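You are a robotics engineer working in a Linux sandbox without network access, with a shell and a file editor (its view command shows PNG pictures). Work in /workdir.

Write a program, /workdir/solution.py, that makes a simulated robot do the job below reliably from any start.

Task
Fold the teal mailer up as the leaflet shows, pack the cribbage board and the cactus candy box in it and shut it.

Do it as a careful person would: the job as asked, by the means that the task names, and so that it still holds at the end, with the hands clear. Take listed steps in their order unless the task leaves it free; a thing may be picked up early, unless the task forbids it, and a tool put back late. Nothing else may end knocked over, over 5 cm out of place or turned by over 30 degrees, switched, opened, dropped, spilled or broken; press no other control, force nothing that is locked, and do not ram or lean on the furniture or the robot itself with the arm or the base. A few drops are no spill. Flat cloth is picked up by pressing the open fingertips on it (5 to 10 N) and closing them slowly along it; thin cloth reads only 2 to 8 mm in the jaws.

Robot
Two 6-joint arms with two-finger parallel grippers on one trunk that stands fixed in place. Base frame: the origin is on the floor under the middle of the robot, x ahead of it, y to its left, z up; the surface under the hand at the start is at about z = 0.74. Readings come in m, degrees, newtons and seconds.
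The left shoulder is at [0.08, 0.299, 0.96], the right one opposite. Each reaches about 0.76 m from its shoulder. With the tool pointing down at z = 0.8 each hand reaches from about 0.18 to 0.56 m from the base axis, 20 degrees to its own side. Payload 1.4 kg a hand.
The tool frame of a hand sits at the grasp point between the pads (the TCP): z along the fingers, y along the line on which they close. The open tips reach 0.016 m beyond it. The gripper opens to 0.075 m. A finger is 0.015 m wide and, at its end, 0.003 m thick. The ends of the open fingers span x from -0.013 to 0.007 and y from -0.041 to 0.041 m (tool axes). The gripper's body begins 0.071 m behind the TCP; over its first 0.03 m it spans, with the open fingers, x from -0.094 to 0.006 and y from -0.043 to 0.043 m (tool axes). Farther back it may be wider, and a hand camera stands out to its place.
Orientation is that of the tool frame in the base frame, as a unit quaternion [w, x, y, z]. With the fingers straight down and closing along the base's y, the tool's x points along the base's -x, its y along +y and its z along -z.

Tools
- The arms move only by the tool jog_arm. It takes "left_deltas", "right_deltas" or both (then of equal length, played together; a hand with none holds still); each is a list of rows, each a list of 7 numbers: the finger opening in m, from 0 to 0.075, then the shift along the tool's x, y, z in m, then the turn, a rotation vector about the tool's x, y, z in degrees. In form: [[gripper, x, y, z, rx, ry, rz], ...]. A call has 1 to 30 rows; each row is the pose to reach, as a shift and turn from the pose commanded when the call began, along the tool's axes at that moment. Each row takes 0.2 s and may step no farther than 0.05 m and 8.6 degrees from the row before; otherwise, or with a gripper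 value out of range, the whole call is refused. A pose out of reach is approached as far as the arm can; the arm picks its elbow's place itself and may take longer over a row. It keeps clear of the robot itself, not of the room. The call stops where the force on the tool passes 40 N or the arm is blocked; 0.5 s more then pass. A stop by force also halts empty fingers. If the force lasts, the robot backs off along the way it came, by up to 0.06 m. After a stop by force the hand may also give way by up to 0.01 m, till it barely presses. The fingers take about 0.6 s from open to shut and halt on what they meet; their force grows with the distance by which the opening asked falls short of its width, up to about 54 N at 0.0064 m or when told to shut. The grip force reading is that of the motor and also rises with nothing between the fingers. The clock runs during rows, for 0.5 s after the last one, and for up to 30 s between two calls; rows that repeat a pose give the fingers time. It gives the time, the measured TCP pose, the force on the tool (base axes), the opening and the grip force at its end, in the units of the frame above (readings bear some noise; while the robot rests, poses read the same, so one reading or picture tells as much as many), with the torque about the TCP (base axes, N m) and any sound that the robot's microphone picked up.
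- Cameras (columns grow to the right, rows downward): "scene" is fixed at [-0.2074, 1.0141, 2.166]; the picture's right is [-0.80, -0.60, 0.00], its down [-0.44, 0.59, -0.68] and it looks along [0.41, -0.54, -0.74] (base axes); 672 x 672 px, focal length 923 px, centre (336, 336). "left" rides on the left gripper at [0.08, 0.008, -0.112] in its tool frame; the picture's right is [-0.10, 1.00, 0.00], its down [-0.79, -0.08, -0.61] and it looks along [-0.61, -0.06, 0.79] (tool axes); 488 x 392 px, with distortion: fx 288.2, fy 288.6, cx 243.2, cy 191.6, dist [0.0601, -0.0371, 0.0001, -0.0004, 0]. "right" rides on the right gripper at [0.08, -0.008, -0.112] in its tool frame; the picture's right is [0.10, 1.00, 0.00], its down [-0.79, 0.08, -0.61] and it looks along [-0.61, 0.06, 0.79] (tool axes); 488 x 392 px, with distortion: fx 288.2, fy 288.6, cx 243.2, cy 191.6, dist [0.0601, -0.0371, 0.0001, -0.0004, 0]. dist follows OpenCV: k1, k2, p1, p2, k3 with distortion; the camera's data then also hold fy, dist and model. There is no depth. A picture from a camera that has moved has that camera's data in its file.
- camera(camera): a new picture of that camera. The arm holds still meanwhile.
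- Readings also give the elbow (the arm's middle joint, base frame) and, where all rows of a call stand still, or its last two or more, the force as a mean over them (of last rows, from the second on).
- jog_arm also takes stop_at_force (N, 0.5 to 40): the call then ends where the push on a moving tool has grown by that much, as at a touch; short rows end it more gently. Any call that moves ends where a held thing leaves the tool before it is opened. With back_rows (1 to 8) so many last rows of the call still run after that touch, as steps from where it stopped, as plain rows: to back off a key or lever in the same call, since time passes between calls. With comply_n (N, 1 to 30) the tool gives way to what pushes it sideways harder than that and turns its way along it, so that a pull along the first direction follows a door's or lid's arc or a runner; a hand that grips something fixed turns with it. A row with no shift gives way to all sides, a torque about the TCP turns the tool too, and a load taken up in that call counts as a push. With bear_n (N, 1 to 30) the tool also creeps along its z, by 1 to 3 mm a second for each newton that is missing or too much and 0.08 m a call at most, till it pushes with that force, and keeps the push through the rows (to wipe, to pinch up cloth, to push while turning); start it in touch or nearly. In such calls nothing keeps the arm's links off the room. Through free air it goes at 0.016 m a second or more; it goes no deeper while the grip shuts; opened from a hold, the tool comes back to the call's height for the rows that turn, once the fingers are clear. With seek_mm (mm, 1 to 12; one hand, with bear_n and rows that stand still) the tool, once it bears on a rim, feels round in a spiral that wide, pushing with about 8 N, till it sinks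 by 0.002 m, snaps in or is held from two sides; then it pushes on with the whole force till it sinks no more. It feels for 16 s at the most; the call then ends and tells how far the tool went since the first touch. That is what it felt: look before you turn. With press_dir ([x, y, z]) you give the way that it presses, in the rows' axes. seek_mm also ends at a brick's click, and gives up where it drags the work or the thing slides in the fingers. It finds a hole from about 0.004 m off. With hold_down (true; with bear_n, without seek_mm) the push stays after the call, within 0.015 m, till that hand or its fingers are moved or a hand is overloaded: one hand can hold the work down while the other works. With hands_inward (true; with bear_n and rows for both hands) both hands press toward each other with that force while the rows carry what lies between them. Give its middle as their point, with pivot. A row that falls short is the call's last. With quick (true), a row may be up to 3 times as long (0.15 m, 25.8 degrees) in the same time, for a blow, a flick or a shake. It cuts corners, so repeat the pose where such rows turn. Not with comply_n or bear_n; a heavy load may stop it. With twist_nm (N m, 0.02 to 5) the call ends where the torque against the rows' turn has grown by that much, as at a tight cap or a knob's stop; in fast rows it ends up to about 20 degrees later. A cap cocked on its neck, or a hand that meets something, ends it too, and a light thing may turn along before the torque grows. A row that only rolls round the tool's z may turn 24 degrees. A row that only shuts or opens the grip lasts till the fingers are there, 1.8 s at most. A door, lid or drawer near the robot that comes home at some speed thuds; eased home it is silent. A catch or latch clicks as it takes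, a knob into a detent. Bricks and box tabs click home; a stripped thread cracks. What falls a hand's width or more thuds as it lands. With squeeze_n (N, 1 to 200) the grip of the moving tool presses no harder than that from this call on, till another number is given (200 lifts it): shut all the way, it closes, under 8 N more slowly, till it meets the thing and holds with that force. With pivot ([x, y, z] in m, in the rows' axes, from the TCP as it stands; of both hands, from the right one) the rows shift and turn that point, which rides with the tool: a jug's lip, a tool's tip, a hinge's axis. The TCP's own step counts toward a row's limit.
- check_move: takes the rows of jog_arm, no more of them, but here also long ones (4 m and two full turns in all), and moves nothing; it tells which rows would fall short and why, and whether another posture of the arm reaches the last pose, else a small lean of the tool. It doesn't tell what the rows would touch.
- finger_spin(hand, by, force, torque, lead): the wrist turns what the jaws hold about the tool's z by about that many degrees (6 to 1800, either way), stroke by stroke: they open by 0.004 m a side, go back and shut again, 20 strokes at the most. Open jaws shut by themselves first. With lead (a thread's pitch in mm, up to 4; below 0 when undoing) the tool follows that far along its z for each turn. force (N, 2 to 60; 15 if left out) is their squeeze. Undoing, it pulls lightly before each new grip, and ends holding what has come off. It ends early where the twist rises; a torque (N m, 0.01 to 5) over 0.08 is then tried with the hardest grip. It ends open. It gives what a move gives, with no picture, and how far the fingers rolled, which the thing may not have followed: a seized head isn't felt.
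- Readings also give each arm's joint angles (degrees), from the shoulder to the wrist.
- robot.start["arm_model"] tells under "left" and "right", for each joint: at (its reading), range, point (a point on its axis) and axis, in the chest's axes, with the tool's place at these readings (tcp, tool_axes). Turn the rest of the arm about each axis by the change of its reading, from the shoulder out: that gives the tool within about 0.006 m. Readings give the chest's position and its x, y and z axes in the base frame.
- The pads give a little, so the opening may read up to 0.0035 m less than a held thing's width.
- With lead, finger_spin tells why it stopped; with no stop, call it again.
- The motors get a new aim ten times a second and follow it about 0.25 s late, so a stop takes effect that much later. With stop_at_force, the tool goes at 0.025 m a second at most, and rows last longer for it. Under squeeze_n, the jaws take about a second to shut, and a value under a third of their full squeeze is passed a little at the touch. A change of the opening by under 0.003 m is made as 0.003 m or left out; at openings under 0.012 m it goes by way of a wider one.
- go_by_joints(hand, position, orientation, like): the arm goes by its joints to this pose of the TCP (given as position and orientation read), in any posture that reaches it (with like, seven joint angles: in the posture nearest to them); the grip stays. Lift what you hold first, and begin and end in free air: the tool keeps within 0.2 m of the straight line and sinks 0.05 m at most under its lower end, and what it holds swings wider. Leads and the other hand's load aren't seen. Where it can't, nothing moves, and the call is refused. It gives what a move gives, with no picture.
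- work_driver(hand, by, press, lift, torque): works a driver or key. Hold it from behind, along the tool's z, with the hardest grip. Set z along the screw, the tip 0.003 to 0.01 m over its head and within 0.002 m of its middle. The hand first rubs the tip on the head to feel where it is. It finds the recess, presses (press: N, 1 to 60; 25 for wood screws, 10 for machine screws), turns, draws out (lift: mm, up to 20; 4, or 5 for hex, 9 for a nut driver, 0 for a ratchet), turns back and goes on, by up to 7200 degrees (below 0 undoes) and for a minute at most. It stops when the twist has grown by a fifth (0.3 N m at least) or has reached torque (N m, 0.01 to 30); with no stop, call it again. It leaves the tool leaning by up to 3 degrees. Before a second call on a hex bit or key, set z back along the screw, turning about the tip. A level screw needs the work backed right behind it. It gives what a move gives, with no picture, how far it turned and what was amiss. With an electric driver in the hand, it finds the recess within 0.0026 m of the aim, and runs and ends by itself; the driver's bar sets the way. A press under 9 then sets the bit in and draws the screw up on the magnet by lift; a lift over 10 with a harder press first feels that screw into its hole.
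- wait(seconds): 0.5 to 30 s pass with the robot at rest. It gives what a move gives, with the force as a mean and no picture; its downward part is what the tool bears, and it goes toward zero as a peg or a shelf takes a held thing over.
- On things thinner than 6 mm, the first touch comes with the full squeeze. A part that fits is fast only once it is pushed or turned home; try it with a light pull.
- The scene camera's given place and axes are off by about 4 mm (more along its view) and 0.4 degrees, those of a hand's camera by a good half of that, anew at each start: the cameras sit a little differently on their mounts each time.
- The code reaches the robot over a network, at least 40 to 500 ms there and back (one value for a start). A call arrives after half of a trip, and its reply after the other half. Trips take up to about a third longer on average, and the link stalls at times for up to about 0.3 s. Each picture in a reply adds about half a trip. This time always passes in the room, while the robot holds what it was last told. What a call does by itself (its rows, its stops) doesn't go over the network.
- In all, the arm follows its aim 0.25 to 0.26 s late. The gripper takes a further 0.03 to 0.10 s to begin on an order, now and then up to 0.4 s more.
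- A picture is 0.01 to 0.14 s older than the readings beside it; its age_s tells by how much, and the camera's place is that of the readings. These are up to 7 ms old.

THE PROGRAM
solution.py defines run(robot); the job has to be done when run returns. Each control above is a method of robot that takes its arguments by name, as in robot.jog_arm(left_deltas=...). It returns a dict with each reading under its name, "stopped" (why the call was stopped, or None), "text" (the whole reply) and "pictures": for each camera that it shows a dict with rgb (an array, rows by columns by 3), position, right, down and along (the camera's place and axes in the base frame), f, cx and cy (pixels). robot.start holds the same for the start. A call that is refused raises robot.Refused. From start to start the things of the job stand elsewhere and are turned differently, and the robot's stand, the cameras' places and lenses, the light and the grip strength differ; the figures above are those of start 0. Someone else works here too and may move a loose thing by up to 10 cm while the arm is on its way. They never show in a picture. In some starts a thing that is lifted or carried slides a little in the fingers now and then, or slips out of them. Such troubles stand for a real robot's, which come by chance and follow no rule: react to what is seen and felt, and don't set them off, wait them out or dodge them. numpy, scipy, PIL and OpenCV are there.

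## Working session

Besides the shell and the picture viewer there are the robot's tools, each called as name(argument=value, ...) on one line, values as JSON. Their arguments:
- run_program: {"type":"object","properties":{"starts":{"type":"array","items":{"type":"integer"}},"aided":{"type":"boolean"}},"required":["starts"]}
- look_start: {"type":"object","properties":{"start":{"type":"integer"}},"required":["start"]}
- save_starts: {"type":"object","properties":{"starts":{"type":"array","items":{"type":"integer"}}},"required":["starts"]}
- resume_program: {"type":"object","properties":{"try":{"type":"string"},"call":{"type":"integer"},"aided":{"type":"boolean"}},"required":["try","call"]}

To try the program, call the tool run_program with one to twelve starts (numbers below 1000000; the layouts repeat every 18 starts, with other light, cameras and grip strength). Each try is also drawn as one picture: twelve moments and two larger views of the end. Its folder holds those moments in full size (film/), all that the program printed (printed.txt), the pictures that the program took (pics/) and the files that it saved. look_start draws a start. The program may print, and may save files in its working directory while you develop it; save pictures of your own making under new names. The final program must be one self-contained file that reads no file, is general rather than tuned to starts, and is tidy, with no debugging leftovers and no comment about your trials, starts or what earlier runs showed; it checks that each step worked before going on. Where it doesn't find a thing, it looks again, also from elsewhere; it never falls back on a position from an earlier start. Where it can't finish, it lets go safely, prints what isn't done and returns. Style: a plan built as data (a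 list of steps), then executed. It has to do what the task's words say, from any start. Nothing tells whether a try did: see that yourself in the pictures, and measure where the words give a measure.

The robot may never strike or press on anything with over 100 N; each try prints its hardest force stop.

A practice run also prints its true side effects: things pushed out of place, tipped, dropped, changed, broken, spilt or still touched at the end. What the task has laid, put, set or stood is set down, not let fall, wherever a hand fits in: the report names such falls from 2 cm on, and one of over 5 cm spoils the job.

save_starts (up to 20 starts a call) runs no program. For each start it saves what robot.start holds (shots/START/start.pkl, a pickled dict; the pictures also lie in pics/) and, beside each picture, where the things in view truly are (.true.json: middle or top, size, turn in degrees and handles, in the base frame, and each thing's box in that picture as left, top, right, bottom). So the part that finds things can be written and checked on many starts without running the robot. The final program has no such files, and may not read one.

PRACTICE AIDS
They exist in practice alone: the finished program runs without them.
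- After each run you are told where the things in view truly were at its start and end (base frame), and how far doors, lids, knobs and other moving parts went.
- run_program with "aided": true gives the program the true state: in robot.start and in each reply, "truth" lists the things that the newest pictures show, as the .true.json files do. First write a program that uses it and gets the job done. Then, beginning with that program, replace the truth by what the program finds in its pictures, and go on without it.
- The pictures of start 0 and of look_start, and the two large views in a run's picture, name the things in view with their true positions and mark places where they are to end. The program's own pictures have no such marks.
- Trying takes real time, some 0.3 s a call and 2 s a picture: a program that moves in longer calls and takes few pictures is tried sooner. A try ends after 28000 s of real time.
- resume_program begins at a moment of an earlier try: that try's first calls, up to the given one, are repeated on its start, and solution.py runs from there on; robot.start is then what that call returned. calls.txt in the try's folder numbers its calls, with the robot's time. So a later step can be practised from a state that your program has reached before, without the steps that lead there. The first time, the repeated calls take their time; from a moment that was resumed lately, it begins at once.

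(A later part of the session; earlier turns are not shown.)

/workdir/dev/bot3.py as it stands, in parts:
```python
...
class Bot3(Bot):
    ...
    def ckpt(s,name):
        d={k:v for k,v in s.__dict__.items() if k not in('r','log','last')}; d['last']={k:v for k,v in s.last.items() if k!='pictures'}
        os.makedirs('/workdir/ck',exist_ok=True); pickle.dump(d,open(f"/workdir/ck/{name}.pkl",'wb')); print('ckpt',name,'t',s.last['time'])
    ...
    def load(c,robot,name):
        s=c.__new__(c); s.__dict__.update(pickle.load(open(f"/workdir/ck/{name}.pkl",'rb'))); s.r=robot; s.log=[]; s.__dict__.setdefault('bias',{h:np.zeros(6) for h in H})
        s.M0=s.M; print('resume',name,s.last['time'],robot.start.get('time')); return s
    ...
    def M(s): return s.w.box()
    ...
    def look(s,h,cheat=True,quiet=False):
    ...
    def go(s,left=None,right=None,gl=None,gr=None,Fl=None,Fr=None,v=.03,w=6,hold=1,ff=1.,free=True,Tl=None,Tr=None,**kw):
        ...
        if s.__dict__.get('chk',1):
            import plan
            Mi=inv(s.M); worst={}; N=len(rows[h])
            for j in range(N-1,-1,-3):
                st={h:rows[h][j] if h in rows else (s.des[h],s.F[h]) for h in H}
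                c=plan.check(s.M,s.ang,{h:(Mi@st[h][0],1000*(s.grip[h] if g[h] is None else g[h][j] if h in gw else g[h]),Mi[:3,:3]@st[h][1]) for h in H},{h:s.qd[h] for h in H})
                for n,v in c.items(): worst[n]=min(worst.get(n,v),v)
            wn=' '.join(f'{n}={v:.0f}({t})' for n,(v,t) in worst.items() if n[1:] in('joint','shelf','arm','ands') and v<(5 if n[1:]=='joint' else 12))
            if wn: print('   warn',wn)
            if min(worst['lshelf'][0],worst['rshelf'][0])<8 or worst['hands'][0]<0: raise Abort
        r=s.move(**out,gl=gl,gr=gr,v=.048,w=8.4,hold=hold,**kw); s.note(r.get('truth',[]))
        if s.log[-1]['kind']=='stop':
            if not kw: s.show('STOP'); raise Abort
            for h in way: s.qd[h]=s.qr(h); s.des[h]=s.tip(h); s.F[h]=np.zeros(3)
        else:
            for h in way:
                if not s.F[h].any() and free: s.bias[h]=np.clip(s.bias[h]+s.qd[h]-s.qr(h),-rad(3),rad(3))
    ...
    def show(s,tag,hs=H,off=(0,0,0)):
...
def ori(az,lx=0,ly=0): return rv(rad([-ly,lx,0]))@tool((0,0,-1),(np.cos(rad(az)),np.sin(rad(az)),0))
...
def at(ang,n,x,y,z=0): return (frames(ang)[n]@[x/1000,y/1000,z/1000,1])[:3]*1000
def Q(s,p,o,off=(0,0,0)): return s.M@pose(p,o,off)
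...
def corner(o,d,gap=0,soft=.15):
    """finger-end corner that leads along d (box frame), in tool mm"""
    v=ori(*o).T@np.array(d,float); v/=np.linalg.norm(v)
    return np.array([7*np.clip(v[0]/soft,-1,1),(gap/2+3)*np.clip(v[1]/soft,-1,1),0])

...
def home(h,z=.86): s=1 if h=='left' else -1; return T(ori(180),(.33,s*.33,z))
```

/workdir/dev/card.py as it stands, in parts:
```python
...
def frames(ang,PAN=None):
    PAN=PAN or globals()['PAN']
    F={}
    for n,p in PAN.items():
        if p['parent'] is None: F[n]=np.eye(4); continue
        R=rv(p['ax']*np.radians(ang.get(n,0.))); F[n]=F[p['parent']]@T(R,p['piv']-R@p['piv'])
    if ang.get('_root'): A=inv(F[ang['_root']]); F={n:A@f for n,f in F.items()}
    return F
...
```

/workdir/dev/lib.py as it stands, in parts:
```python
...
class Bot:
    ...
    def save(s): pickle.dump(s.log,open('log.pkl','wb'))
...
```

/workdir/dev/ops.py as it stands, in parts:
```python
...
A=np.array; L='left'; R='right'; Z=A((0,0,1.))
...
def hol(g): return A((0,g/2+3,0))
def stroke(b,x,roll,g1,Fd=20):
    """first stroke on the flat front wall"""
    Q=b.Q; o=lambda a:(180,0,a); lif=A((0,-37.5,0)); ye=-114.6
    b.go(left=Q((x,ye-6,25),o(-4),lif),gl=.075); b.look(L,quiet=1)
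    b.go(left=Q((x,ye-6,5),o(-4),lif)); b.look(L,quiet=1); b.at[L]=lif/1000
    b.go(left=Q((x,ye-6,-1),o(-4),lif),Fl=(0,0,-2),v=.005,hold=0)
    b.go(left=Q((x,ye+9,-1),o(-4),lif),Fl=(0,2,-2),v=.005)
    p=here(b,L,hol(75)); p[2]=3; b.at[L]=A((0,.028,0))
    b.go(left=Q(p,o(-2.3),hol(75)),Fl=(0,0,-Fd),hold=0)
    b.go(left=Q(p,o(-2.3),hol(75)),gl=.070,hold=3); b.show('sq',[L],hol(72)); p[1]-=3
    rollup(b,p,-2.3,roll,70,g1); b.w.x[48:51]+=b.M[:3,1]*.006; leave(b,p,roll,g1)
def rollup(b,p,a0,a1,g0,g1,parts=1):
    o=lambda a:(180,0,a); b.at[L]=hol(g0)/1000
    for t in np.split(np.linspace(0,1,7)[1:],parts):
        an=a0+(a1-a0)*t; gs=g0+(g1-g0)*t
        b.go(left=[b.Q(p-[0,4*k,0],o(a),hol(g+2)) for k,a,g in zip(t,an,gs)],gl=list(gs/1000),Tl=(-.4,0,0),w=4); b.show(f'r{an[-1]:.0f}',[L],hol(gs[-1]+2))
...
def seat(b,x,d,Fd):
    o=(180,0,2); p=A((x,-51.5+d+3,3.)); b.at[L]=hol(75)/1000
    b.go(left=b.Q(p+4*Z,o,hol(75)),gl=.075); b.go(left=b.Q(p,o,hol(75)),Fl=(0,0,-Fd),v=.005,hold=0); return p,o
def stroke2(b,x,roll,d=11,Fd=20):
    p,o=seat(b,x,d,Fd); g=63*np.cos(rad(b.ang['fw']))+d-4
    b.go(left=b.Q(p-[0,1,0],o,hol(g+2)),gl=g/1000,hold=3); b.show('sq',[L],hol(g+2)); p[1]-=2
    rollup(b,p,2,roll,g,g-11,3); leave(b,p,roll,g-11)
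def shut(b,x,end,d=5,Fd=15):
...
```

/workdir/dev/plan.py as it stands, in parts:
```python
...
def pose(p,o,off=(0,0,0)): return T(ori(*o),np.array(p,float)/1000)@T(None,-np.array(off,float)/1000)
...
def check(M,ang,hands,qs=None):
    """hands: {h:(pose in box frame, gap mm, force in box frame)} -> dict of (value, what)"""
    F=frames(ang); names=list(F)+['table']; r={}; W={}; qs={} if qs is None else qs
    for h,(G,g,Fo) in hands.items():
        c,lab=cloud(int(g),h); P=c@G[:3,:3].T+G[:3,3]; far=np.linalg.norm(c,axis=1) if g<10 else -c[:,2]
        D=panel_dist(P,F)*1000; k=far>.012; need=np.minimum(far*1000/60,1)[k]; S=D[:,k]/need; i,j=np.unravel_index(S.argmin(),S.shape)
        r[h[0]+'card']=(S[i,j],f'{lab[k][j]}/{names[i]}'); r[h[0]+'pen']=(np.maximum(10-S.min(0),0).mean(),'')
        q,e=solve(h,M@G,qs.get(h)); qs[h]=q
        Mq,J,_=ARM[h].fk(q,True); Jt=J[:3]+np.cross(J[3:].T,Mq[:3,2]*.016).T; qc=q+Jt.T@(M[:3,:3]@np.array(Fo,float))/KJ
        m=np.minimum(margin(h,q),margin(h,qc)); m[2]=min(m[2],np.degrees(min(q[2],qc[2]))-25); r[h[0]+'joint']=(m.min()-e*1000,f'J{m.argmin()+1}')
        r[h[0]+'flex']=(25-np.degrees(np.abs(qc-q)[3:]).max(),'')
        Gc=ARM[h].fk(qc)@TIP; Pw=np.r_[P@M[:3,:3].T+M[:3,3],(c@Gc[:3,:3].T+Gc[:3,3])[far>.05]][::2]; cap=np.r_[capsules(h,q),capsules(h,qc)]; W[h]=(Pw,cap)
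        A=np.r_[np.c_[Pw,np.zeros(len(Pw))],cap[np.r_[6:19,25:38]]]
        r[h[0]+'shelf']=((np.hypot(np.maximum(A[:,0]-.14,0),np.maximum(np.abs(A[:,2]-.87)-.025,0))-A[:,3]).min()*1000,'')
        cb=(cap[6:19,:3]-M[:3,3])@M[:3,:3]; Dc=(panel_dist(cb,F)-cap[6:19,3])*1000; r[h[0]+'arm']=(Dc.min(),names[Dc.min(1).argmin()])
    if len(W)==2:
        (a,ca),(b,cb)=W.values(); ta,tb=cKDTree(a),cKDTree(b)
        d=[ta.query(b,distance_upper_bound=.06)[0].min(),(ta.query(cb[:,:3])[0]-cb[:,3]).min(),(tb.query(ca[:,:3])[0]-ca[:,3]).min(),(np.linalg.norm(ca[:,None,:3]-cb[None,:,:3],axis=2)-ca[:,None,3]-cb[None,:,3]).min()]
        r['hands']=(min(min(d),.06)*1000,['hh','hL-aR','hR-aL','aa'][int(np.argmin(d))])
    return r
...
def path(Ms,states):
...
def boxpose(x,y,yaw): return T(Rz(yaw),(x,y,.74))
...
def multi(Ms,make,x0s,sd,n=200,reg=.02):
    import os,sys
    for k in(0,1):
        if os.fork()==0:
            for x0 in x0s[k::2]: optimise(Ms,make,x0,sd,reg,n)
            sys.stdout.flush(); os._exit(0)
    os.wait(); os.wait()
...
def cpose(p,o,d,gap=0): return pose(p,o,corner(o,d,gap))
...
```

resume_program(try="018_start11", call=13, aided=true)

```text
start 11: the program ran to its end; ended at 28 s after 9 calls; force stops 1, the hardest at 40 N; side effects: none; picture: runs/033_start11/film.png
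truly, at the start (base frame, m): teal mailer middle [0.408, 0.015, 0.741], turned -99.0 degrees; cribbage board middle [0.529, 0.264, 0.748], turned 51.0 degrees; teal mailer inside top [0.412, 0.014, 0.743], turned -99.0 degrees; cactus candy box middle [0.23, -0.163, 0.749], turned 91.0 degrees; teal mailer right front ear middle [0.31, -0.079, 0.741], turned to -0.0 degrees (shut 90.0, open 0.0); teal mailer right outer wall middle [0.389, -0.104, 0.741], turned to -0.0 degrees (shut 90.0, open 0.0); teal mailer right wall top middle [0.383, -0.138, 0.741], turned to -0.0 degrees (shut 90.0, open 0.0); teal mailer right inner wall middle [0.378, -0.172, 0.741], turned to -0.0 degrees (shut 90.0, open 0.0); teal mailer front wall middle [0.326, 0.028, 0.741], turned to 0.0 degrees (shut 90.0, open 0.0); teal mailer right back ear middle [0.471, -0.104, 0.741], turned to 0.0 degrees (shut 90.0, open 0.0); teal mailer back wall middle [0.49, 0.001, 0.741], turned to -0.0 degrees (shut 90.0, open 0.0); teal mailer left front ear middle [0.344, 0.134, 0.741], turned to -0.0 degrees (shut 90.0, open 0.0); teal mailer right lid wing middle [0.554, -0.11, 0.741], turned to 0.0 degrees (shut 90.0, open 0.0); teal mailer left outer wall middle [0.427, 0.133, 0.741], turned to -0.0 degrees (shut 90.0, open 0.0); teal mailer lid middle [0.57, -0.011, 0.741], turned to -0.0 degrees (shut 90.0, open 0.0); teal mailer left back ear middle [0.505, 0.108, 0.741], turned to 0.0 degrees (shut 90.0, open 0.0)
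truly, at the end (base frame, m): teal mailer middle [0.377, 0.06, 0.742], turned -66.0 degrees; teal mailer inside top [0.381, 0.062, 0.743], turned -66.0 degrees; cactus candy box middle [0.23, -0.163, 0.749], turned 91.0 degrees; teal mailer front wall middle [0.301, 0.027, 0.742], turned to 0.9 degrees (shut 90.0, open 0.0); teal mailer left front ear middle [0.259, 0.126, 0.742], turned to 0.2 degrees (shut 90.0, open 0.0); teal mailer left outer wall middle [0.329, 0.17, 0.742], turned to 0.2 degrees (shut 90.0, open 0.0); teal mailer right front ear middle [0.345, -0.071, 0.742], turned to 0.3 degrees (shut 90.0, open 0.0); teal mailer left wall top middle [0.315, 0.202, 0.742], turned to 0.4 degrees (shut 90.0, open 0.0); teal mailer back wall middle [0.453, 0.094, 0.742], turned to 0.0 degrees (shut 90.0, open 0.0); teal mailer right outer wall middle [0.425, -0.05, 0.742], turned to 0.2 degrees (shut 90.0, open 0.0); teal mailer left inner wall middle [0.301, 0.233, 0.742], turned to 0.0 degrees (shut 90.0, open 0.0); teal mailer right wall top middle [0.439, -0.082, 0.742], turned to 0.5 degrees (shut 90.0, open 0.0); teal mailer right back ear middle [0.495, -0.006, 0.742], turned to 0.1 degrees (shut 90.0, open 0.0); teal mailer right inner wall middle [0.453, -0.113, 0.742], turned to 0.0 degrees (shut 90.0, open 0.0); teal mailer lid middle [0.528, 0.126, 0.742], turned to -0.0 degrees (shut 90.0, open 0.0); mailer leaflet middle [0.589, -0.425, 0.873], turned -90.0 degrees
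truly, parts that move: teal mailer right front ear turns from 90 (shut) to 0 (open) degrees: -0 at the start, -0 to 0.3 on the way, 0.3 at the end; teal mailer right outer wall turns from 90 (shut) to 0 (open) degrees: -0 at the start, -0 to 0.2 on the way, 0.2 at the end; teal mailer right wall top turns from 90 (shut) to 0 (open) degrees: -0 at the start, -0 to 0.5 on the way, 0.5 at the end; teal mailer right inner wall turns from 90 (shut) to 0 (open) degrees: -0 at the start, -0 to -0 on the way, 0 at the end; teal mailer front wall turns from 90 (shut) to 0 (open) degrees: 0 at the start, 0 to 0.9 on the way, 0.9 at the end; teal mailer right back ear turns from 90 (shut) to 0 (open) degrees: 0 at the start, 0 to 0.1 on the way, 0.1 at the end; teal mailer back wall turns from 90 (shut) to 0 (open) degrees: -0 at the start, -0 to -0 on the way, 0 at the end; teal mailer left front ear turns from 90 (shut) to 0 (open) degrees: -0 at the start, -0 to 0.2 on the way, 0.2 at the end
resume a 15.6 16.0
   ! {'stopped in row 1 (left hand)': 'the force on the tool passed its limit at 40 N (the readings are from after the stop); the commanded pose is now the measured one'}
STOP |l[-29.5 -72.8 3.4] e[-4.1 -2.3 2.0] F[-0 0 0] g70.0/0 |r[337.2 -198.4 120.1] e[1.2 -0.1 -0.1] F[0 -0 -0] |M[1 6 2] -0 t0 fw=1
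ABORT
```

```bash
cd /workdir && sed -i 's/w=4)/w=2.5)/g; s/Fd=20/Fd=18/g' dev/ops.py
```

```text
(no output)
```

resume_program(try="018_start11", call=13, aided=true)

```text
start 11: the program ran to its end; ended at 72 s after 37 calls; force stops 0; side effects: none; picture: runs/034_start11/film.png
truly, at the start (base frame, m): teal mailer middle [0.408, 0.015, 0.741], turned -99.0 degrees; cribbage board middle [0.529, 0.264, 0.748], turned 51.0 degrees; teal mailer inside top [0.412, 0.014, 0.743], turned -99.0 degrees; cactus candy box middle [0.23, -0.163, 0.749], turned 91.0 degrees; teal mailer right front ear middle [0.31, -0.079, 0.741], turned to -0.0 degrees (shut 90.0, open 0.0); teal mailer right outer wall middle [0.389, -0.104, 0.741], turned to -0.0 degrees (shut 90.0, open 0.0); teal mailer right wall top middle [0.383, -0.138, 0.741], turned to -0.0 degrees (shut 90.0, open 0.0); teal mailer right inner wall middle [0.378, -0.172, 0.741], turned to -0.0 degrees (shut 90.0, open 0.0); teal mailer front wall middle [0.326, 0.028, 0.741], turned to 0.0 degrees (shut 90.0, open 0.0); teal mailer right back ear middle [0.471, -0.104, 0.741], turned to 0.0 degrees (shut 90.0, open 0.0); teal mailer back wall middle [0.49, 0.001, 0.741], turned to -0.0 degrees (shut 90.0, open 0.0); teal mailer left front ear middle [0.344, 0.134, 0.741], turned to -0.0 degrees (shut 90.0, open 0.0); teal mailer right lid wing middle [0.554, -0.11, 0.741], turned to 0.0 degrees (shut 90.0, open 0.0); teal mailer left outer wall middle [0.427, 0.133, 0.741], turned to -0.0 degrees (shut 90.0, open 0.0); teal mailer lid middle [0.57, -0.011, 0.741], turned to -0.0 degrees (shut 90.0, open 0.0); teal mailer left back ear middle [0.505, 0.108, 0.741], turned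 to 0.0 degrees (shut 90.0, open 0.0)
truly, at the end (base frame, m): teal mailer middle [0.4, 0.061, 0.742], turned -69.0 degrees; teal mailer inside top [0.404, 0.063, 0.743], turned -69.0 degrees; cactus candy box middle [0.23, -0.163, 0.749], turned 91.0 degrees; teal mailer front wall middle [0.323, 0.032, 0.743], turned to 4.0 degrees (shut 90.0, open 0.0); teal mailer left front ear middle [0.285, 0.133, 0.743], turned to 0.1 degrees (shut 90.0, open 0.0); teal mailer left outer wall middle [0.357, 0.174, 0.742], turned to 0.3 degrees (shut 90.0, open 0.0); teal mailer right front ear middle [0.362, -0.068, 0.744], turned to 0.5 degrees (shut 90.0, open 0.0); teal mailer left wall top middle [0.344, 0.206, 0.742], turned to 0.2 degrees (shut 90.0, open 0.0); teal mailer back wall middle [0.477, 0.091, 0.742], turned to -0.4 degrees (shut 90.0, open 0.0); teal mailer right outer wall middle [0.443, -0.051, 0.742], turned to 0.1 degrees (shut 90.0, open 0.0); teal mailer left back ear middle [0.438, 0.191, 0.742], turned to 0.4 degrees (shut 90.0, open 0.0); teal mailer left inner wall middle [0.332, 0.238, 0.742], turned to 0.0 degrees (shut 90.0, open 0.0); teal mailer right wall top middle [0.455, -0.083, 0.742], turned to 0.2 degrees (shut 90.0, open 0.0); teal mailer right back ear middle [0.514, -0.01, 0.742], turned to 0.1 degrees (shut 90.0, open 0.0); teal mailer right inner wall middle [0.467, -0.115, 0.742], turned to -0.1 degrees (shut 90.0, open 0.0); teal mailer lid middle [0.553, 0.12, 0.742], turned to -0.3 degrees (shut 90.0, open 0.0)
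truly, parts that move: teal mailer right front ear turns from 90 (shut) to 0 (open) degrees: -0 at the start, -0 to 0.5 on the way, 0.5 at the end; teal mailer right outer wall turns from 90 (shut) to 0 (open) degrees: -0 at the start, -0 to 0.4 on the way, 0.1 at the end; teal mailer right wall top turns from 90 (shut) to 0 (open) degrees: -0 at the start, -0 to 0.5 on the way, 0.2 at the end; teal mailer right inner wall turns from 90 (shut) to 0 (open) degrees: -0 at the start, -0.1 to -0 on the way, -0.1 at the end; teal mailer front wall turns from 90 (shut) to 0 (open) degrees: 0 at the start, 0 to 5.9 on the way, 4 at the end; teal mailer right back ear turns from 90 (shut) to 0 (open) degrees: 0 at the start, 0 to 0.1 on the way, 0.1 at the end; teal mailer back wall turns from 90 (shut) to 0 (open) degrees: -0 at the start, -1.3 to -0 on the way, -0.4 at the end; teal mailer left front ear turns from 90 (shut) to 0 (open) degrees: -0 at the start, -0 to 0.1 on the way, 0.1 at the end
resume a 15.6 16.0
sq |l[-26.6 -34.5 2.3] e[-0.9 -3.2 -0.6] F[-1 -1 20] g71.7/8 |M[1 5 1] -0 t0 
r27 |l[-24.7 -39.3 1.9] e[1.0 -2.4 -1.1] F[-1 1 17] g63.3/0 |M[1 6 1] -0 t0 fw=5
up |l[-25.3 -82.2 9.9] e[-0.6 -0.4 -1.1] F[1 -0 -0] g74.8/0 |M[1 7 2] -0 t0 fw=5
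  look9 l 83/230 chi0 [-0.5 -1.2 -0.1] 
  box est [378.1 60.3 739.9] -65.7 true [0.378, 0.06, 0.742] -66.0
sq |l[-25.9 -40.3 2.1] e[-0.9 -1.8 -0.9] F[-1 0 20] g70.8/6 |M[1 6 1] -0 t0 fw=5
r17 |l[-24.4 -43.9 1.8] e[0.6 -3.0 -1.2] F[-1 -0 19] g65.5/0 |M[2 8 1] -0 t0 fw=6
r33 |l[-23.9 -44.0 1.4] e[1.1 -1.8 -1.6] F[-1 1 18] g61.6/0 |M[2 7 1] -0 t0 fw=6
   IK fails left 0.013 [ 30.  71.  55.  88.  54. -49.]
   warn ljoint=5(J4)
r48 |l[-19.1 -40.5 -2.1] e[5.9 3.0 -5.1] F[-1 -1 20] g57.1/0 |M[2 7 1] -0 t0 fw=6
up |l[-22.4 -76.3 5.9] e[-3.3 0.7 -5.1] F[1 1 -0] g75.0/0 |M[3 8 1] -0 t0 fw=6
  look10 l 82/230 chi0 [-1.3 -0.7 -0.1] 
  box est [379.3 59.5 739.9] -65.7 true [0.379, 0.059, 0.741] -66.0
sq |l[-27.8 -44.7 2.3] e[-2.8 -1.2 -0.7] F[-2 -1 17] g67.8/0 |M[2 7 1] -0 t0 fw=6
close |l[-24.9 -58.5 1.8] e[0.1 -11.5 -1.2] F[-1 -2 17] g44.5/0 |M[5 12 3] -0 t2 bw=-1 fw=2
close |l[-24.3 -61.2 2.1] e[0.7 -14.2 -0.9] F[-1 -1 16] g21.8/0 |M[4 9 3] -0 t2 bw=-1 fw=2
close |l[-23.6 -63.7 1.8] e[1.4 -16.7 -1.2] F[-1 -0 15] |M[5 6 3] -0 t2 bw=-1 fw=2
end |l[-23.3 -68.8 0.7] e[1.7 -17.3 -0.8] F[-0 -4 8] |M[5 6 3] -0 t2 bw=-1 fw=2
back |l[-23.5 -65.7 0.1] e[1.5 -14.2 -1.4] F[2 -2 5] |M[6 7 3] -0 t2 bw=-1 fw=2
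up |l[-26.5 -53.4 80.2] e[-1.5 -1.9 -1.3] F[0 0 0] g30.0/0 |M[10 28 2] -3 t0 fw=4
  look11 l 189/266 chi34 [-1.8 -23.6 -0.1] 
  box est [400.9 63.0 739.9] -68.8 true [0.4, 0.061, 0.742] -69.0
ckpt c t 71.2
```

```bash
cd /workdir && python3 - <<'E'
s=open('dev/ops.py').read()
s=s.replace("b.go(left=Q(p,o(-2.3),hol(75)),Fl=(0,0,-Fd),hold=0)","b.go(left=Q(p,o(-2.3),hol(75)),Fl=(0,0,-Fd),hold=0); b.go(Fl=(0,Flat,-Fd),hold=0)")
s=s.replace("def stroke(b,x,roll,g1,Fd=18):","def stroke(b,x,roll,g1,Fd=19,Flat=5):")
s=s.replace("gl=.070,hold=3); b.show('sq',[L],hol(72)); p[1]-=3\n    rollup(b,p,-2.3,roll,70,g1)","gl=.069,hold=2); b.show('sq',[L],hol(72)); p[1]-=2\n    rollup(b,p,-2.3,roll,69,g1,3)")
s=s.replace("def rollup(b,p,a0,a1,g0,g1,parts=1):\n    o=lambda a:(180,0,a)","def rollup(b,p,a0,a1,g0,g1,parts=1,lx=0):\n    o=lambda a:(180,lx*max(a,0)/a1,a)")
s=s.replace("p,o=seat(b,x,d,Fd); g=63*np.cos(rad(b.ang['fw']))+d-4","p,o=seat(b,x,d,Fd); g=63*np.cos(rad(b.ang['fw']))+d-5; b.go(Fl=(0,3,-Fd),hold=0)")
s=s.replace("rollup(b,p,2,roll,g,g-11,3)","rollup(b,p,0,roll,g,g-11,3,-8)").replace("o=(180,0,2); p=A","o=(180,0,-1); p=A")
open('dev/ops.py','w').write(s)
E
cat > solution.py <<'E'
import sys; sys.path.insert(0,'/workdir/dev')
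from ops import *
@guarded
def run(robot):
    b=Bot3.load(robot,'a'); Q=b.Q
    b.go(left=Q((-60,-60,60),(180,0,0)),right=home(R),gl=.075)
    stroke(b,-25,28,61)
    for k in range(3):
        if b.ang['fw']<7: raise Abort
        if b.ang['fw']<44: stroke2(b,-25,40)
    b.cam('scene'); shut(b,-25,21)
    b.cam('scene'); b.ckpt('c'); b.save()
E
```

```text
(no output)
```

resume_program(try="018_start11", call=13, aided=true)

```text
start 11: the program ran to its end; ended at 111 s after 63 calls; force stops 0; side effects: none; picture: runs/035_start11/film.png
truly, at the start (base frame, m): teal mailer middle [0.408, 0.015, 0.741], turned -99.0 degrees; cribbage board middle [0.529, 0.264, 0.748], turned 51.0 degrees; teal mailer inside top [0.412, 0.014, 0.743], turned -99.0 degrees; cactus candy box middle [0.23, -0.163, 0.749], turned 91.0 degrees; teal mailer right front ear middle [0.31, -0.079, 0.741], turned to -0.0 degrees (shut 90.0, open 0.0); teal mailer right outer wall middle [0.389, -0.104, 0.741], turned to -0.0 degrees (shut 90.0, open 0.0); teal mailer right wall top middle [0.383, -0.138, 0.741], turned to -0.0 degrees (shut 90.0, open 0.0); teal mailer right inner wall middle [0.378, -0.172, 0.741], turned to -0.0 degrees (shut 90.0, open 0.0); teal mailer front wall middle [0.326, 0.028, 0.741], turned to 0.0 degrees (shut 90.0, open 0.0); teal mailer right back ear middle [0.471, -0.104, 0.741], turned to 0.0 degrees (shut 90.0, open 0.0); teal mailer back wall middle [0.49, 0.001, 0.741], turned to -0.0 degrees (shut 90.0, open 0.0); teal mailer left front ear middle [0.344, 0.134, 0.741], turned to -0.0 degrees (shut 90.0, open 0.0); teal mailer right lid wing middle [0.554, -0.11, 0.741], turned to 0.0 degrees (shut 90.0, open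 0.0); teal mailer left outer wall middle [0.427, 0.133, 0.741], turned to -0.0 degrees (shut 90.0, open 0.0); teal mailer lid middle [0.57, -0.011, 0.741], turned to -0.0 degrees (shut 90.0, open 0.0); teal mailer left back ear middle [0.505, 0.108, 0.741], turned to 0.0 degrees (shut 90.0, open 0.0)
truly, at the end (base frame, m): teal mailer middle [0.388, 0.063, 0.742], turned -66.0 degrees; teal mailer inside top [0.391, 0.064, 0.743], turned -66.0 degrees; cactus candy box middle [0.23, -0.163, 0.749], turned 91.0 degrees; teal mailer front wall middle [0.326, 0.035, 0.768], turned to 58.7 degrees (shut 90.0, open 0.0); teal mailer left front ear middle [0.282, 0.133, 0.767], turned to 0.0 degrees (shut 90.0, open 0.0); teal mailer right front ear middle [0.371, -0.063, 0.767], turned to 0.2 degrees (shut 90.0, open 0.0); teal mailer left outer wall middle [0.338, 0.172, 0.742], turned to -0.0 degrees (shut 90.0, open 0.0); teal mailer left wall top middle [0.324, 0.204, 0.742], turned to 0.2 degrees (shut 90.0, open 0.0); teal mailer back wall middle [0.463, 0.097, 0.741], turned to 0.1 degrees (shut 90.0, open 0.0); teal mailer right outer wall middle [0.437, -0.047, 0.742], turned to 0.0 degrees (shut 90.0, open 0.0); teal mailer left inner wall middle [0.31, 0.235, 0.742], turned to -0.0 degrees (shut 90.0, open 0.0); teal mailer right wall top middle [0.451, -0.079, 0.742], turned to 0.1 degrees (shut 90.0, open 0.0); teal mailer right back ear middle [0.506, -0.002, 0.742], turned to 0.3 degrees (shut 90.0, open 0.0); teal mailer right inner wall middle [0.465, -0.11, 0.742], turned to -0.1 degrees (shut 90.0, open 0.0); teal mailer lid middle [0.538, 0.13, 0.742], turned to 0.3 degrees (shut 90.0, open 0.0); teal mailer left lid wing middle [0.496, 0.221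, 0.742], turned to 0.2 degrees (shut 90.0, open 0.0)
truly, parts that move: teal mailer right front ear turns from 90 (shut) to 0 (open) degrees: -0 at the start, -0 to 0.2 on the way, 0.2 at the end; teal mailer right outer wall turns from 90 (shut) to 0 (open) degrees: -0 at the start, -0 to 0.3 on the way, 0 at the end; teal mailer right wall top turns from 90 (shut) to 0 (open) degrees: -0 at the start, -0 to 0.5 on the way, 0.1 at the end; teal mailer right inner wall turns from 90 (shut) to 0 (open) degrees: -0 at the start, -0.1 to -0 on the way, -0.1 at the end; teal mailer front wall turns from 90 (shut) to 0 (open) degrees: 0 at the start, 0 to 108.8 on the way, 58.7 at the end; teal mailer right back ear turns from 90 (shut) to 0 (open) degrees: 0 at the start, 0 to 0.3 on the way, 0.3 at the end; teal mailer back wall turns from 90 (shut) to 0 (open) degrees: -0 at the start, -0 to 0.1 on the way, 0.1 at the end; teal mailer left front ear turns from 90 (shut) to 0 (open) degrees: -0 at the start, -0 to 0.1 on the way, 0 at the end
F[-1 -6 19] g62.4/7 |M[2 6 1] -0 t0 fw=31
up |l[-25.7 -81.5 9.7] e[-1.7 0.1 -1.3] F[1 0 0] g75.0/0 |M[2 8 2] -0 t0 fw=9
  look9 l 86/232 chi1 [-1.1 -2.1 -0.3] 
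  box est [379.1 60.4 739.9] -65.5 true [0.379, 0.06, 0.742] -66.0
sq |l[-25.9 -39.6 1.9] e[-0.9 -1.1 -1.1] F[-1 -4 19] g70.3/10 |M[1 7 1] -0 t0 fw=9
r13 |l[-25.3 -42.6 1.8] e[-0.3 -1.7 -1.2] F[-1 -3 18] g65.8/8 |M[2 8 1] -0 t0 fw=26
r27 |l[-24.8 -44.8 2.0] e[0.2 -2.6 -1.0] F[-1 -3 17] g61.9/5 |M[2 8 1] -0 t0 fw=41
r40 |l[-23.6 -46.6 2.5] e[1.4 -3.1 -0.5] F[-0 -3 18] g58.0/14 |M[2 9 1] -0 t0 fw=52
up |l[-24.3 -83.9 9.1] e[-0.7 -0.8 -1.9] F[2 1 -1] g75.0/0 |M[1 9 2] -0 t0 fw=23
  look10 l 74/221 chi0 [-0.6 -1.8 -0.1] 
  box est [381.0 60.6 739.9] -65.5 true [0.38, 0.061, 0.742] -66.0
sq |l[-24.6 -38.9 1.9] e[0.4 -0.4 -1.1] F[-2 -4 18] g65.5/6 |M[3 10 1] -0 t0 fw=24
r13 |l[-23.9 -39.7 1.8] e[1.1 1.2 -1.2] F[-1 -4 18] g60.2/3 |M[3 10 1] -0 t0 fw=45
r27 |l[-23.6 -40.0 1.5] e[1.4 2.1 -1.5] F[-0 -3 17] g56.6/1 |M[3 10 1] -0 t0 fw=60
r40 |l[-23.1 -41.5 1.5] e[1.9 2.0 -1.5] F[-1 -4 17] g52.9/0 |M[3 10 1] -0 t0 fw=76
up |l[-23.6 -77.2 8.2] e[-0.5 0.7 -2.8] F[1 1 -1] g75.0/0 |M[2 10 2] -0 t0 fw=37
  look11 l 61/219 chi0 [-0.4 -1.0 -0.2] 
  box est [382.1 60.8 739.9] -65.3 true [0.381, 0.061, 0.742] -66.0
sq |l[-24.8 -40.4 1.8] e[0.2 -1.9 -1.2] F[-1 -3 18] g55.7/0 |M[2 7 1] 1 t0 fw=41
r13 |l[-24.3 -40.9 1.6] e[0.7 -0.1 -1.4] F[-1 -3 17] g52.4/0 |M[2 7 1] -0 t0 fw=59
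r27 |l[-24.0 -40.4 1.6] e[1.0 1.8 -1.4] F[-2 -3 16] g49.0/0 |M[3 8 1] -0 t0 fw=75
r40 |l[-23.6 -40.6 1.7] e[1.4 2.9 -1.3] F[-1 -3 16] g45.1/0 |M[3 8 1] -0 t0 fw=90
up |l[-22.6 -76.2 11.5] e[1.1 0.9 0.5] F[1 0 -0] g75.0/0 |M[3 8 2] 1 t0 fw=45
  look12 l 60/219 chi1 [-0.7 3.0 -0.0] 
  box est [379.7 59.1 739.9] -65.2 true [0.379, 0.059, 0.742] -65.0
sq |l[-23.0 -48.9 2.1] e[2.0 -5.4 -0.9] F[-1 -1 15] g48.7/0 |M[3 5 2] -0 t0 fw=45
close |l[-22.5 -49.2 2.0] e[2.5 -2.2 -1.0] F[-2 0 14] g31.4/1 |M[4 5 1] -0 t0 fw=64 low=1
close |l[-21.8 -51.2 1.8] e[3.2 -4.2 -1.2] F[-2 -0 14] g14.6/1 |M[4 1 1] -0 t0 fw=84
close |l[-21.4 -54.7 1.9] e[3.6 -7.7 -1.1] F[-1 -1 15] g2.5/28 |M[5 0 1] -0 t0 fw=100
end |l[-21.0 -59.7 0.9] e[4.0 -8.2 -0.6] F[-0 -3 10] g2.2/53 |M[5 0 1] -0 t0 fw=109
back |l[-21.4 -56.7 0.5] e[3.6 -5.2 -1.0] F[2 -1 5] g2.2/52 |M[4 1 2] 1 t0 fw=90
up |l[-23.4 -55.1 81.6] e[1.6 -3.6 0.1] F[-0 -2 1] g30.2/0 |M[3 18 2] -0 t0 fw=59
  look13 l 171/236 chi7 [0.6 -10.2 0.4] 
  box est [388.5 63.2 739.9] -65.6 true [0.388, 0.063, 0.742] -66.0
ckpt c t 110.1
```

```bash
cd /workdir && tail -2 runs/035_start11/calls.txt
cat >> dev/ops.py <<'E'
def contact(ang,n,E,u,o,s):
    """pose data of a closed fingertip pushing panel n's outer face; E edge point, u direction edge->crease (panel coords)"""
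    f=frames(ang)[n]; e=at(ang,n,*E); nz=f[:3,2]; a=ori(*o)[:,2]; uu=f[:3,:2]@A(u,float)
    p=e+s*(a if a@nz<0 else uu); return p,corner(o,nz),nz
def sweep(b,h,angf,n,E,u,of,angles,s=15,T=2,Nr=0,other={},**kw):
    Ps=[];Fs=[]
    for a in angles:
        p,c,nz=contact(angf(a),n,E,u,of(a),s); Ps.append(b.Q(p,of(a),c)); Fs.append(nz*T+Nr*frames(angf(a))[n][:3,:2]@A(u,float))
    b.at[h]=np.zeros(3); b.go(**{h:Ps,'F'+h[0]:Fs},**other,**kw); return c
def press(b,h,p,o,F,look=True):
    c=corner(o,(0,0,-1)); p=A(p,float); b.at[h]=c/1000
    b.go(**{h:b.Q(p+12*Z,o,c)})
    if look: b.look(h,quiet=1)
    b.go(**{h:b.Q(p,o,c)},v=.006,hold=0,free=False); b.go(**{'F'+h[0]:(0,0,-F)},hold=0)
E
cat > solution.py <<'E'
import sys; sys.path.insert(0,'/workdir/dev')
from ops import *
@guarded
def run(robot):
    b=Bot3.load(robot,'c'); Q=b.Q; oR=(330,18,5); oL=(180,-18,0)
    b.go(left=Q((-50,-115,85),oL),right=Q((75,30,60),oR),gl=0)
    press(b,R,(65,35,3),oR,15)
    angf=lambda a:dict(fw=a); sw=lambda an,T=2.5:sweep(b,L,angf,'fw',(-45,-114.6),(0,1),lambda a:oL,an,T=T,v=.015)
    sw([45],0)
    for top,wait in((110,0),(110,30),(130,0),(150,0),(150,30),(175,0)):
        sw(np.linspace(b.ang['fw'],top,8)); b.show(f'top{top}')
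        if wait: robot.wait(seconds=wait); b.go(Fl=b.M[:3,:3].T@b.F[L]); b.show('held')
        sw(np.linspace(top,.6*(top-16)-14,8),0); b.show('rest',[])
    b.last=robot.wait(seconds=30); b.show('later',[])
    b.cam('scene'); b.save()
E
```

```text
75 110.3 s camera
76 110.6 s camera
```

resume_program(try="035_start11", call=76, aided=true)

```text
start 11: the program ran to its end; ended at 164 s after 12 calls; force stops 0; side effects: prize box is still touched; picture: runs/036_start11/film.png
truly, at the start (base frame, m): teal mailer middle [0.408, 0.015, 0.741], turned -99.0 degrees; cribbage board middle [0.529, 0.264, 0.748], turned 51.0 degrees; teal mailer inside top [0.412, 0.014, 0.743], turned -99.0 degrees; cactus candy box middle [0.23, -0.163, 0.749], turned 91.0 degrees; teal mailer right front ear middle [0.31, -0.079, 0.741], turned to -0.0 degrees (shut 90.0, open 0.0); teal mailer right outer wall middle [0.389, -0.104, 0.741], turned to -0.0 degrees (shut 90.0, open 0.0); teal mailer right wall top middle [0.383, -0.138, 0.741], turned to -0.0 degrees (shut 90.0, open 0.0); teal mailer right inner wall middle [0.378, -0.172, 0.741], turned to -0.0 degrees (shut 90.0, open 0.0); teal mailer front wall middle [0.326, 0.028, 0.741], turned to 0.0 degrees (shut 90.0, open 0.0); teal mailer right back ear middle [0.471, -0.104, 0.741], turned to 0.0 degrees (shut 90.0, open 0.0); teal mailer back wall middle [0.49, 0.001, 0.741], turned to -0.0 degrees (shut 90.0, open 0.0); teal mailer left front ear middle [0.344, 0.134, 0.741], turned to -0.0 degrees (shut 90.0, open 0.0); teal mailer right lid wing middle [0.554, -0.11, 0.741], turned to 0.0 degrees (shut 90.0, open 0.0); teal mailer left outer wall middle [0.427, 0.133, 0.741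], turned to -0.0 degrees (shut 90.0, open 0.0); teal mailer lid middle [0.57, -0.011, 0.741], turned to -0.0 degrees (shut 90.0, open 0.0); teal mailer left back ear middle [0.505, 0.108, 0.741], turned to 0.0 degrees (shut 90.0, open 0.0)
truly, at the end (base frame, m): teal mailer middle [0.389, 0.064, 0.741], turned -67.0 degrees; cribbage board middle [0.511, 0.287, 0.748], turned 23.0 degrees; teal mailer inside top [0.392, 0.065, 0.743], turned -67.0 degrees; cactus candy box middle [0.23, -0.163, 0.749], turned 91.0 degrees; teal mailer front wall middle [0.327, 0.037, 0.768], turned to 59.0 degrees (shut 90.0, open 0.0); teal mailer right back ear middle [0.506, -0.003, 0.742], turned to 0.3 degrees (shut 90.0, open 0.0); teal mailer left front ear middle [0.285, 0.136, 0.767], turned to 0.0 degrees (shut 90.0, open 0.0); teal mailer right outer wall middle [0.436, -0.046, 0.742], turned to 0.3 degrees (shut 90.0, open 0.0); teal mailer back wall middle [0.465, 0.097, 0.741], turned to 0.0 degrees (shut 90.0, open 0.0); teal mailer right wall top middle [0.45, -0.078, 0.742], turned to 0.0 degrees (shut 90.0, open 0.0); teal mailer right front ear middle [0.37, -0.061, 0.767], turned to 0.2 degrees (shut 90.0, open 0.0); teal mailer left outer wall middle [0.341, 0.174, 0.742], turned to 0.0 degrees (shut 90.0, open 0.0); teal mailer right inner wall middle [0.463, -0.11, 0.742], turned to -0.1 degrees (shut 90.0, open 0.0); teal mailer right lid wing middle [0.579, 0.037, 0.742], turned to 0.2 degrees (shut 90.0, open 0.0); teal mailer lid middle [0.54, 0.129, 0.742], turned to 0.2 degrees (shut 90.0, open 0.0); teal mailer left wall top middle [0.328, 0.206, 0.742], turned to 0.2 degrees (shut 90.0, open 0.0)
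truly, parts that move: teal mailer right front ear turns from 90 (shut) to 0 (open) degrees: -0 at the start, -0 to 0.2 on the way, 0.2 at the end; teal mailer right outer wall turns from 90 (shut) to 0 (open) degrees: -0 at the start, -0 to 0.3 on the way, 0.3 at the end; teal mailer right wall top turns from 90 (shut) to 0 (open) degrees: -0 at the start, -0 to 0.5 on the way, 0 at the end; teal mailer right inner wall turns from 90 (shut) to 0 (open) degrees: -0 at the start, -0.1 to -0 on the way, -0.1 at the end; teal mailer front wall turns from 90 (shut) to 0 (open) degrees: 0 at the start, 0 to 108.8 on the way, 59 at the end; teal mailer right back ear turns from 90 (shut) to 0 (open) degrees: 0 at the start, 0 to 0.3 on the way, 0.3 at the end; teal mailer back wall turns from 90 (shut) to 0 (open) degrees: -0 at the start, -0 to 0.1 on the way, 0 at the end; teal mailer left front ear turns from 90 (shut) to 0 (open) degrees: -0 at the start, -0 to 0.1 on the way, 0 at the end
resume c 110.1 110.6
   IK fails right 0.006 [ 35.  79.  14.  88.  70. -50.]
   warn rjoint=-10(J3)
   IK fails right 0.004 [ 37.  82.  18.  82.  70. -48.]
   warn rjoint=-41(J3)
   IK fails right 0.002 [ 37.  84.  16.  81.  70. -48.]
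   warn rjoint=-14(J3)
   IK fails right 0.002 [ 37.  84.  16.  81.  70. -48.]
   warn rjoint=-14(J3)
   warn rjoint=-14(J3)
   warn rjoint=-14(J3) hands=5(aa)
top110 |l[-43.7 -41.0 46.1] e[-3.4 -1.6 -2.6] F[-2 -3 1] |r[59.6 34.2 1.3] e[1.8 -1.8 -3.9] F[-0 1 16] fw=105
   warn rjoint=-14(J3) hands=10(aa)
rest fw=59
   warn rjoint=-14(J3) hands=5(aa)
top110 |l[-44.4 -41.4 48.1] e[-4.1 -1.9 -0.6] F[-1 -3 1] |r[59.6 34.4 1.3] e[1.8 -1.7 -3.9] F[1 1 17] fw=103
   warn rjoint=-14(J3) hands=5(aa)
held |l[-44.8 -40.4 48.1] e[-4.5 -1.0 -0.7] F[-1 -3 0] |r[59.5 34.6 1.3] e[1.7 -1.4 -3.9] F[-0 0 16] |M[-1 1 1] -1 t0 fw=103
   warn rjoint=-14(J3) hands=10(aa)
rest |M[-1 1 1] -1 t0 fw=59
   warn rjoint=-14(J3) hands=-4(aa)
ABORT
```

```bash
cd /workdir && python3 - <<'E'
s=open('dev/bot3.py').read()
s=s.replace("if wn: print('   warn',wn)","if wn and wn!=s.__dict__.get('wn'): print('   warn',wn)\n            s.wn=wn")
open('dev/bot3.py','w').write(s)
s=open('solution.py').read()
s=s.replace("oR=(330,18,5); oL=(180,-18,0)","oR=(300,12,-8); oL=(180,-18,0)").replace("Q((75,30,60),oR)","Q((150,30,70),oR)").replace("(65,35,3)","(140,35,3)").replace("((110,0),(110,30),(130,0),(150,0),(150,30),(175,0))","((125,0),(125,30),(145,0),(160,0),(178,0))")
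s=s.replace("b.show(f'top{top}')","b.show(f'top{top}',[L])").replace("b.show('held')","b.show('held',[L])")
open('solution.py','w').write(s)
E
```

```text
(no output)
```

resume_program(try="035_start11", call=76, aided=true)

```text
start 11: the program ran to its end; ended at 209 s after 20 calls; force stops 0; side effects: prize box right side is still touched; picture: runs/037_start11/film.png
truly, at the start (base frame, m): teal mailer middle [0.408, 0.015, 0.741], turned -99.0 degrees; cribbage board middle [0.529, 0.264, 0.748], turned 51.0 degrees; teal mailer inside top [0.412, 0.014, 0.743], turned -99.0 degrees; cactus candy box middle [0.23, -0.163, 0.749], turned 91.0 degrees; teal mailer right front ear middle [0.31, -0.079, 0.741], turned to -0.0 degrees (shut 90.0, open 0.0); teal mailer right outer wall middle [0.389, -0.104, 0.741], turned to -0.0 degrees (shut 90.0, open 0.0); teal mailer right wall top middle [0.383, -0.138, 0.741], turned to -0.0 degrees (shut 90.0, open 0.0); teal mailer right inner wall middle [0.378, -0.172, 0.741], turned to -0.0 degrees (shut 90.0, open 0.0); teal mailer front wall middle [0.326, 0.028, 0.741], turned to 0.0 degrees (shut 90.0, open 0.0); teal mailer right back ear middle [0.471, -0.104, 0.741], turned to 0.0 degrees (shut 90.0, open 0.0); teal mailer back wall middle [0.49, 0.001, 0.741], turned to -0.0 degrees (shut 90.0, open 0.0); teal mailer left front ear middle [0.344, 0.134, 0.741], turned to -0.0 degrees (shut 90.0, open 0.0); teal mailer right lid wing middle [0.554, -0.11, 0.741], turned to 0.0 degrees (shut 90.0, open 0.0); teal mailer left outer wall middle [0.427, 0.133, 0.741], turned to -0.0 degrees (shut 90.0, open 0.0); teal mailer lid middle [0.57, -0.011, 0.741], turned to -0.0 degrees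 (shut 90.0, open 0.0); teal mailer left back ear middle [0.505, 0.108, 0.741], turned to 0.0 degrees (shut 90.0, open 0.0)
truly, at the end (base frame, m): teal mailer middle [0.418, 0.083, 0.742], turned -79.0 degrees; cribbage board middle [0.511, 0.287, 0.748], turned 23.0 degrees; teal mailer inside top [0.422, 0.084, 0.743], turned -79.0 degrees; cactus candy box middle [0.23, -0.163, 0.749], turned 91.0 degrees; teal mailer right outer wall middle [0.441, -0.034, 0.741], turned to -0.1 degrees (shut 90.0, open 0.0); teal mailer right wall top middle [0.447, -0.069, 0.741], turned to 1.0 degrees (shut 90.0, open 0.0); teal mailer front wall middle [0.352, 0.071, 0.768], turned to 59.5 degrees (shut 90.0, open 0.0); teal mailer right back ear middle [0.519, -0.007, 0.742], turned to 1.3 degrees (shut 90.0, open 0.0); teal mailer right inner wall middle [0.454, -0.102, 0.742], turned to -0.1 degrees (shut 90.0, open 0.0); teal mailer left front ear middle [0.333, 0.177, 0.767], turned to 0.0 degrees (shut 90.0, open 0.0); teal mailer right front ear middle [0.373, -0.035, 0.767], turned to 0.1 degrees (shut 90.0, open 0.0); teal mailer right lid wing middle [0.598, 0.016, 0.742], turned to 1.3 degrees (shut 90.0, open 0.0); teal mailer back wall middle [0.5, 0.099, 0.741], turned to 0.0 degrees (shut 90.0, open 0.0); teal mailer left outer wall middle [0.396, 0.201, 0.742], turned to -0.0 degrees (shut 90.0, open 0.0); teal mailer left wall top middle [0.389, 0.236, 0.742], turned to 0.2 degrees (shut 90.0, open 0.0); teal mailer lid middle [0.58, 0.114, 0.742], turned to -0.0 degrees (shut 90.0, open 0.0)
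truly, parts that move: teal mailer right front ear turns from 90 (shut) to 0 (open) degrees: -0 at the start, -0 to 0.2 on the way, 0.1 at the end; teal mailer right outer wall turns from 90 (shut) to 0 (open) degrees: -0 at the start, -0.1 to -0 on the way, -0.1 at the end; teal mailer right wall top turns from 90 (shut) to 0 (open) degrees: -0 at the start, -0 to 1 on the way, 1 at the end; teal mailer right inner wall turns from 90 (shut) to 0 (open) degrees: -0 at the start, -0.1 to -0 on the way, -0.1 at the end; teal mailer front wall turns from 90 (shut) to 0 (open) degrees: 0 at the start, 0 to 106.2 on the way, 59.5 at the end; teal mailer right back ear turns from 90 (shut) to 0 (open) degrees: 0 at the start, 0 to 1.4 on the way, 1.3 at the end; teal mailer back wall turns from 90 (shut) to 0 (open) degrees: -0 at the start, -0 to 0.1 on the way, 0 at the end; teal mailer left front ear turns from 90 (shut) to 0 (open) degrees: -0 at the start, -0 to -0 on the way, 0 at the end
resume c 110.1 110.6
top125 |l[-45.4 -30.2 39.9] e[-7.0 -2.0 -4.0] F[-1 -3 1] |M[-3 12 2] -5 t0 fw=100 rbe=1 rlw=1 rwt=1
rest |M[-3 14 2] -5 t0 fw=59 rbe=1 rlw=1 rwt=1
top125 |l[-39.6 -25.6 43.2] e[-1.3 2.6 -0.7] F[-0 -2 1] |M[-4 17 2] -6 t0 fw=99 rbe=1 rlw=1 rwt=1
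held |l[-39.8 -24.1 43.1] e[-1.5 4.0 -0.8] F[-2 -2 2] |M[-4 18 2] -7 t0 fw=100 rbe=1 rlw=1 rwt=1
rest |M[-4 19 2] -7 t0 fw=59 rbe=1 rlw=1 rwt=1
top145 |l[-35.2 -19.3 33.4] e[3.1 -3.4 1.0] F[-1 -2 1] |M[-5 23 2] -9 t0 fw=101 rbe=1 rlw=1 rwt=1
rest |M[-5 26 2] -10 t0 fw=59 rbe=1 rlw=1 rwt=1
top160 |l[-35.2 -16.5 23.1] e[3.2 -6.7 1.6] F[1 -2 3] |M[-5 27 2] -10 t0 fw=103 rbe=1 rlw=1 rwt=1
rest |M[-5 29 2] -11 t0 fw=59 rbe=1 rlw=1 rwt=1
top178 |l[-35.9 -16.3 10.5] e[2.4 -12.1 3.7] F[-1 -2 4] |M[-5 29 2] -11 t0 fw=106 rbe=1 rlw=1 rwt=1
rest |M[-6 35 2] -13 t0 fw=60 rbe=1 rlw=1 rwt=1
later |M[-6 35 2] -13 t0 fw=60 rbe=1 rlw=1 rwt=1
```

```bash
cd /workdir && cat /tmp/e.py | head -30; cat >> dev/plan.py <<'E'
A=np.array
def contact(ang,n,E,u,o,s=15):
    f=frames(ang)[n]; e=at(ang,n,*E); nz=f[:3,2]; a=ori(*o)[:,2]; uu=f[:3,:2]@A(u,float)
    return pose(e+s*(a if a@nz<0 else uu),o,corner(o,nz)),nz
def holder(p,o,F=15): return (cpose(p,o,(0,0,-1)),0,(0,0,-F))
def pusher(ang,n,E,u,o,s=15,T=3): G,nz=contact(ang,n,E,u,o,s); return (G,0,nz*T)
E
cat > /tmp/e.py <<'E'
import sys; sys.path.insert(0,'/workdir/dev')
from plan import *
Ms=[boxpose(.388,.063,-66)]
def make(x):
    return [(dict(fw=a),dict(left=holder((x[3],36,3),x[:3]),right=pusher(dict(fw=a),'fw',(x[7],-114.6),(0,1),x[4:7]))) for a in(50,90,130,165)]
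multi(Ms,make,[[225,-13,15,-15,15,10,-15,30],[200,-15,5,-25,300,15,-15,35]],[20,8,8,15,20,8,8,15],n=120)
E
time OMP_NUM_THREADS=1 python3 /tmp/e.py
```

```text
import sys,time; sys.path.insert(0,'/workdir/dev')
from plan import *
def LL(x):
    out=[]
    for k,a in enumerate((0,25,55)):
        e=min(1,a/20); ang=dict(fw=a,bw=10*e,l=5*e,_root='fw'); t=a/55
        p=at(ang,'llw',-95,202,.3); o=np.array(x[0:3])*(1-t)+np.array(x[3:6])*t
        out.append((ang,dict(left=(cpose(p,o,(.3,-1,-1)),0,(1.3,-4.5,1)),right=(cpose((x[9],-75,3),x[6:9],(0,0,-1)),0,(0,2,-17)))))
    return out
def B1(x):
    out=[]
    for k,a in enumerate((0,25,55)):
        e=min(1,a/20); ang=dict(fw=88,bw=a,l=11*e); t=a/55
        p=at(ang,'llw',-95,202,.3); o=np.array(x[0:3])*(1-t)+np.array(x[3:6])*t
        out.append((ang,dict(left=(cpose(p,o,(.3,-1,-1)),0,(1.3,-5,1)),right=(cpose((x[9],x[10],3),x[6:9],(0,0,-1)),0,(0,3,-17)))))
    return out
Ms=[boxpose(.37,.057,-66)]
multi(Ms,LL,[[a,-17,5,a,-17,0,b,10,-8,10] for a in(320,200) for b in(0,)],[25,15,3,25,15,15,30,8,8,20],n=150)
multi(Ms,B1,[[320,-17,5,320,-17,0,b,5,0,0,10] for b in(0,190)],[25,15,3,25,15,15,30,8,8,20,10],n=150)
[198, -11, 5, -27, 373, 15, -47, 51] 1.44 rcard=1(f-0/fw@0) rshelf=12(@0)
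[238, -13, 15, -21, 41, 23, -21, 39] 1.76 rcard=-2(f-0/fw@0) rjoint=11(J6@3)
real	0m8.020s
user	0m14.781s
sys	0m0.583s
```

```bash
cd /workdir && python3 - <<'E'
s=open('dev/plan.py').read()
s=s.replace("k=far>.012;","k=far>.012 if not np.any(Fo) or g>10 else far>.024;")
open('dev/plan.py','w').write(s)
E
cat > /tmp/e.py <<'E'
import sys; sys.path.insert(0,'/workdir/dev')
from plan import *
Ms=[boxpose(.40,.05,-66),boxpose(.35,.05,-66)]
def mk(hh,ph):
  def make(x):
    return [(dict(fw=a),{hh:holder((x[3],x[4],3),x[:3]),ph:pusher(dict(fw=a),'fw',(x[8],-114.6),(0,1),x[5:8])}) for a in(50,90,130,165)]
  return make
multi(Ms,mk('left','right'),[[225,-13,10,-30,70,15,10,-15,20],[250,-13,5,-30,70,300,10,-15,20]],[25,8,8,10,10,25,8,8,15],n=120)
multi(Ms,mk('right','left'),[[300,12,-5,100,30,180,-20,-5,-15],[20,12,-5,100,30,240,-20,-5,-15]],[25,8,8,10,10,25,8,8,15],n=120)
E
time OMP_NUM_THREADS=1 python3 /tmp/e.py
```

```text
[266, -17, 7, -31, 67, 295, 13, -19, 28] 0.0 rcard=14(f-0/fw@1) hands=22(hh@3)
[225, -13, 10, -29, 70, 9, 12, -15, 23] 0.0 rcard=16(f-0/fw@0) rshelf=29(@0)
[284, 19, -7, 99, 31, 156, -19, -4, -19] 0.0 
[-13, 11, -2, 113, 17, 265, -17, 15, -31] 0.14 lcard=10(f+0/fw@0) lshelf=20(@0) hands=18(aa@0)
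real	0m26.617s
user	0m50.530s
sys	0m1.530s
```

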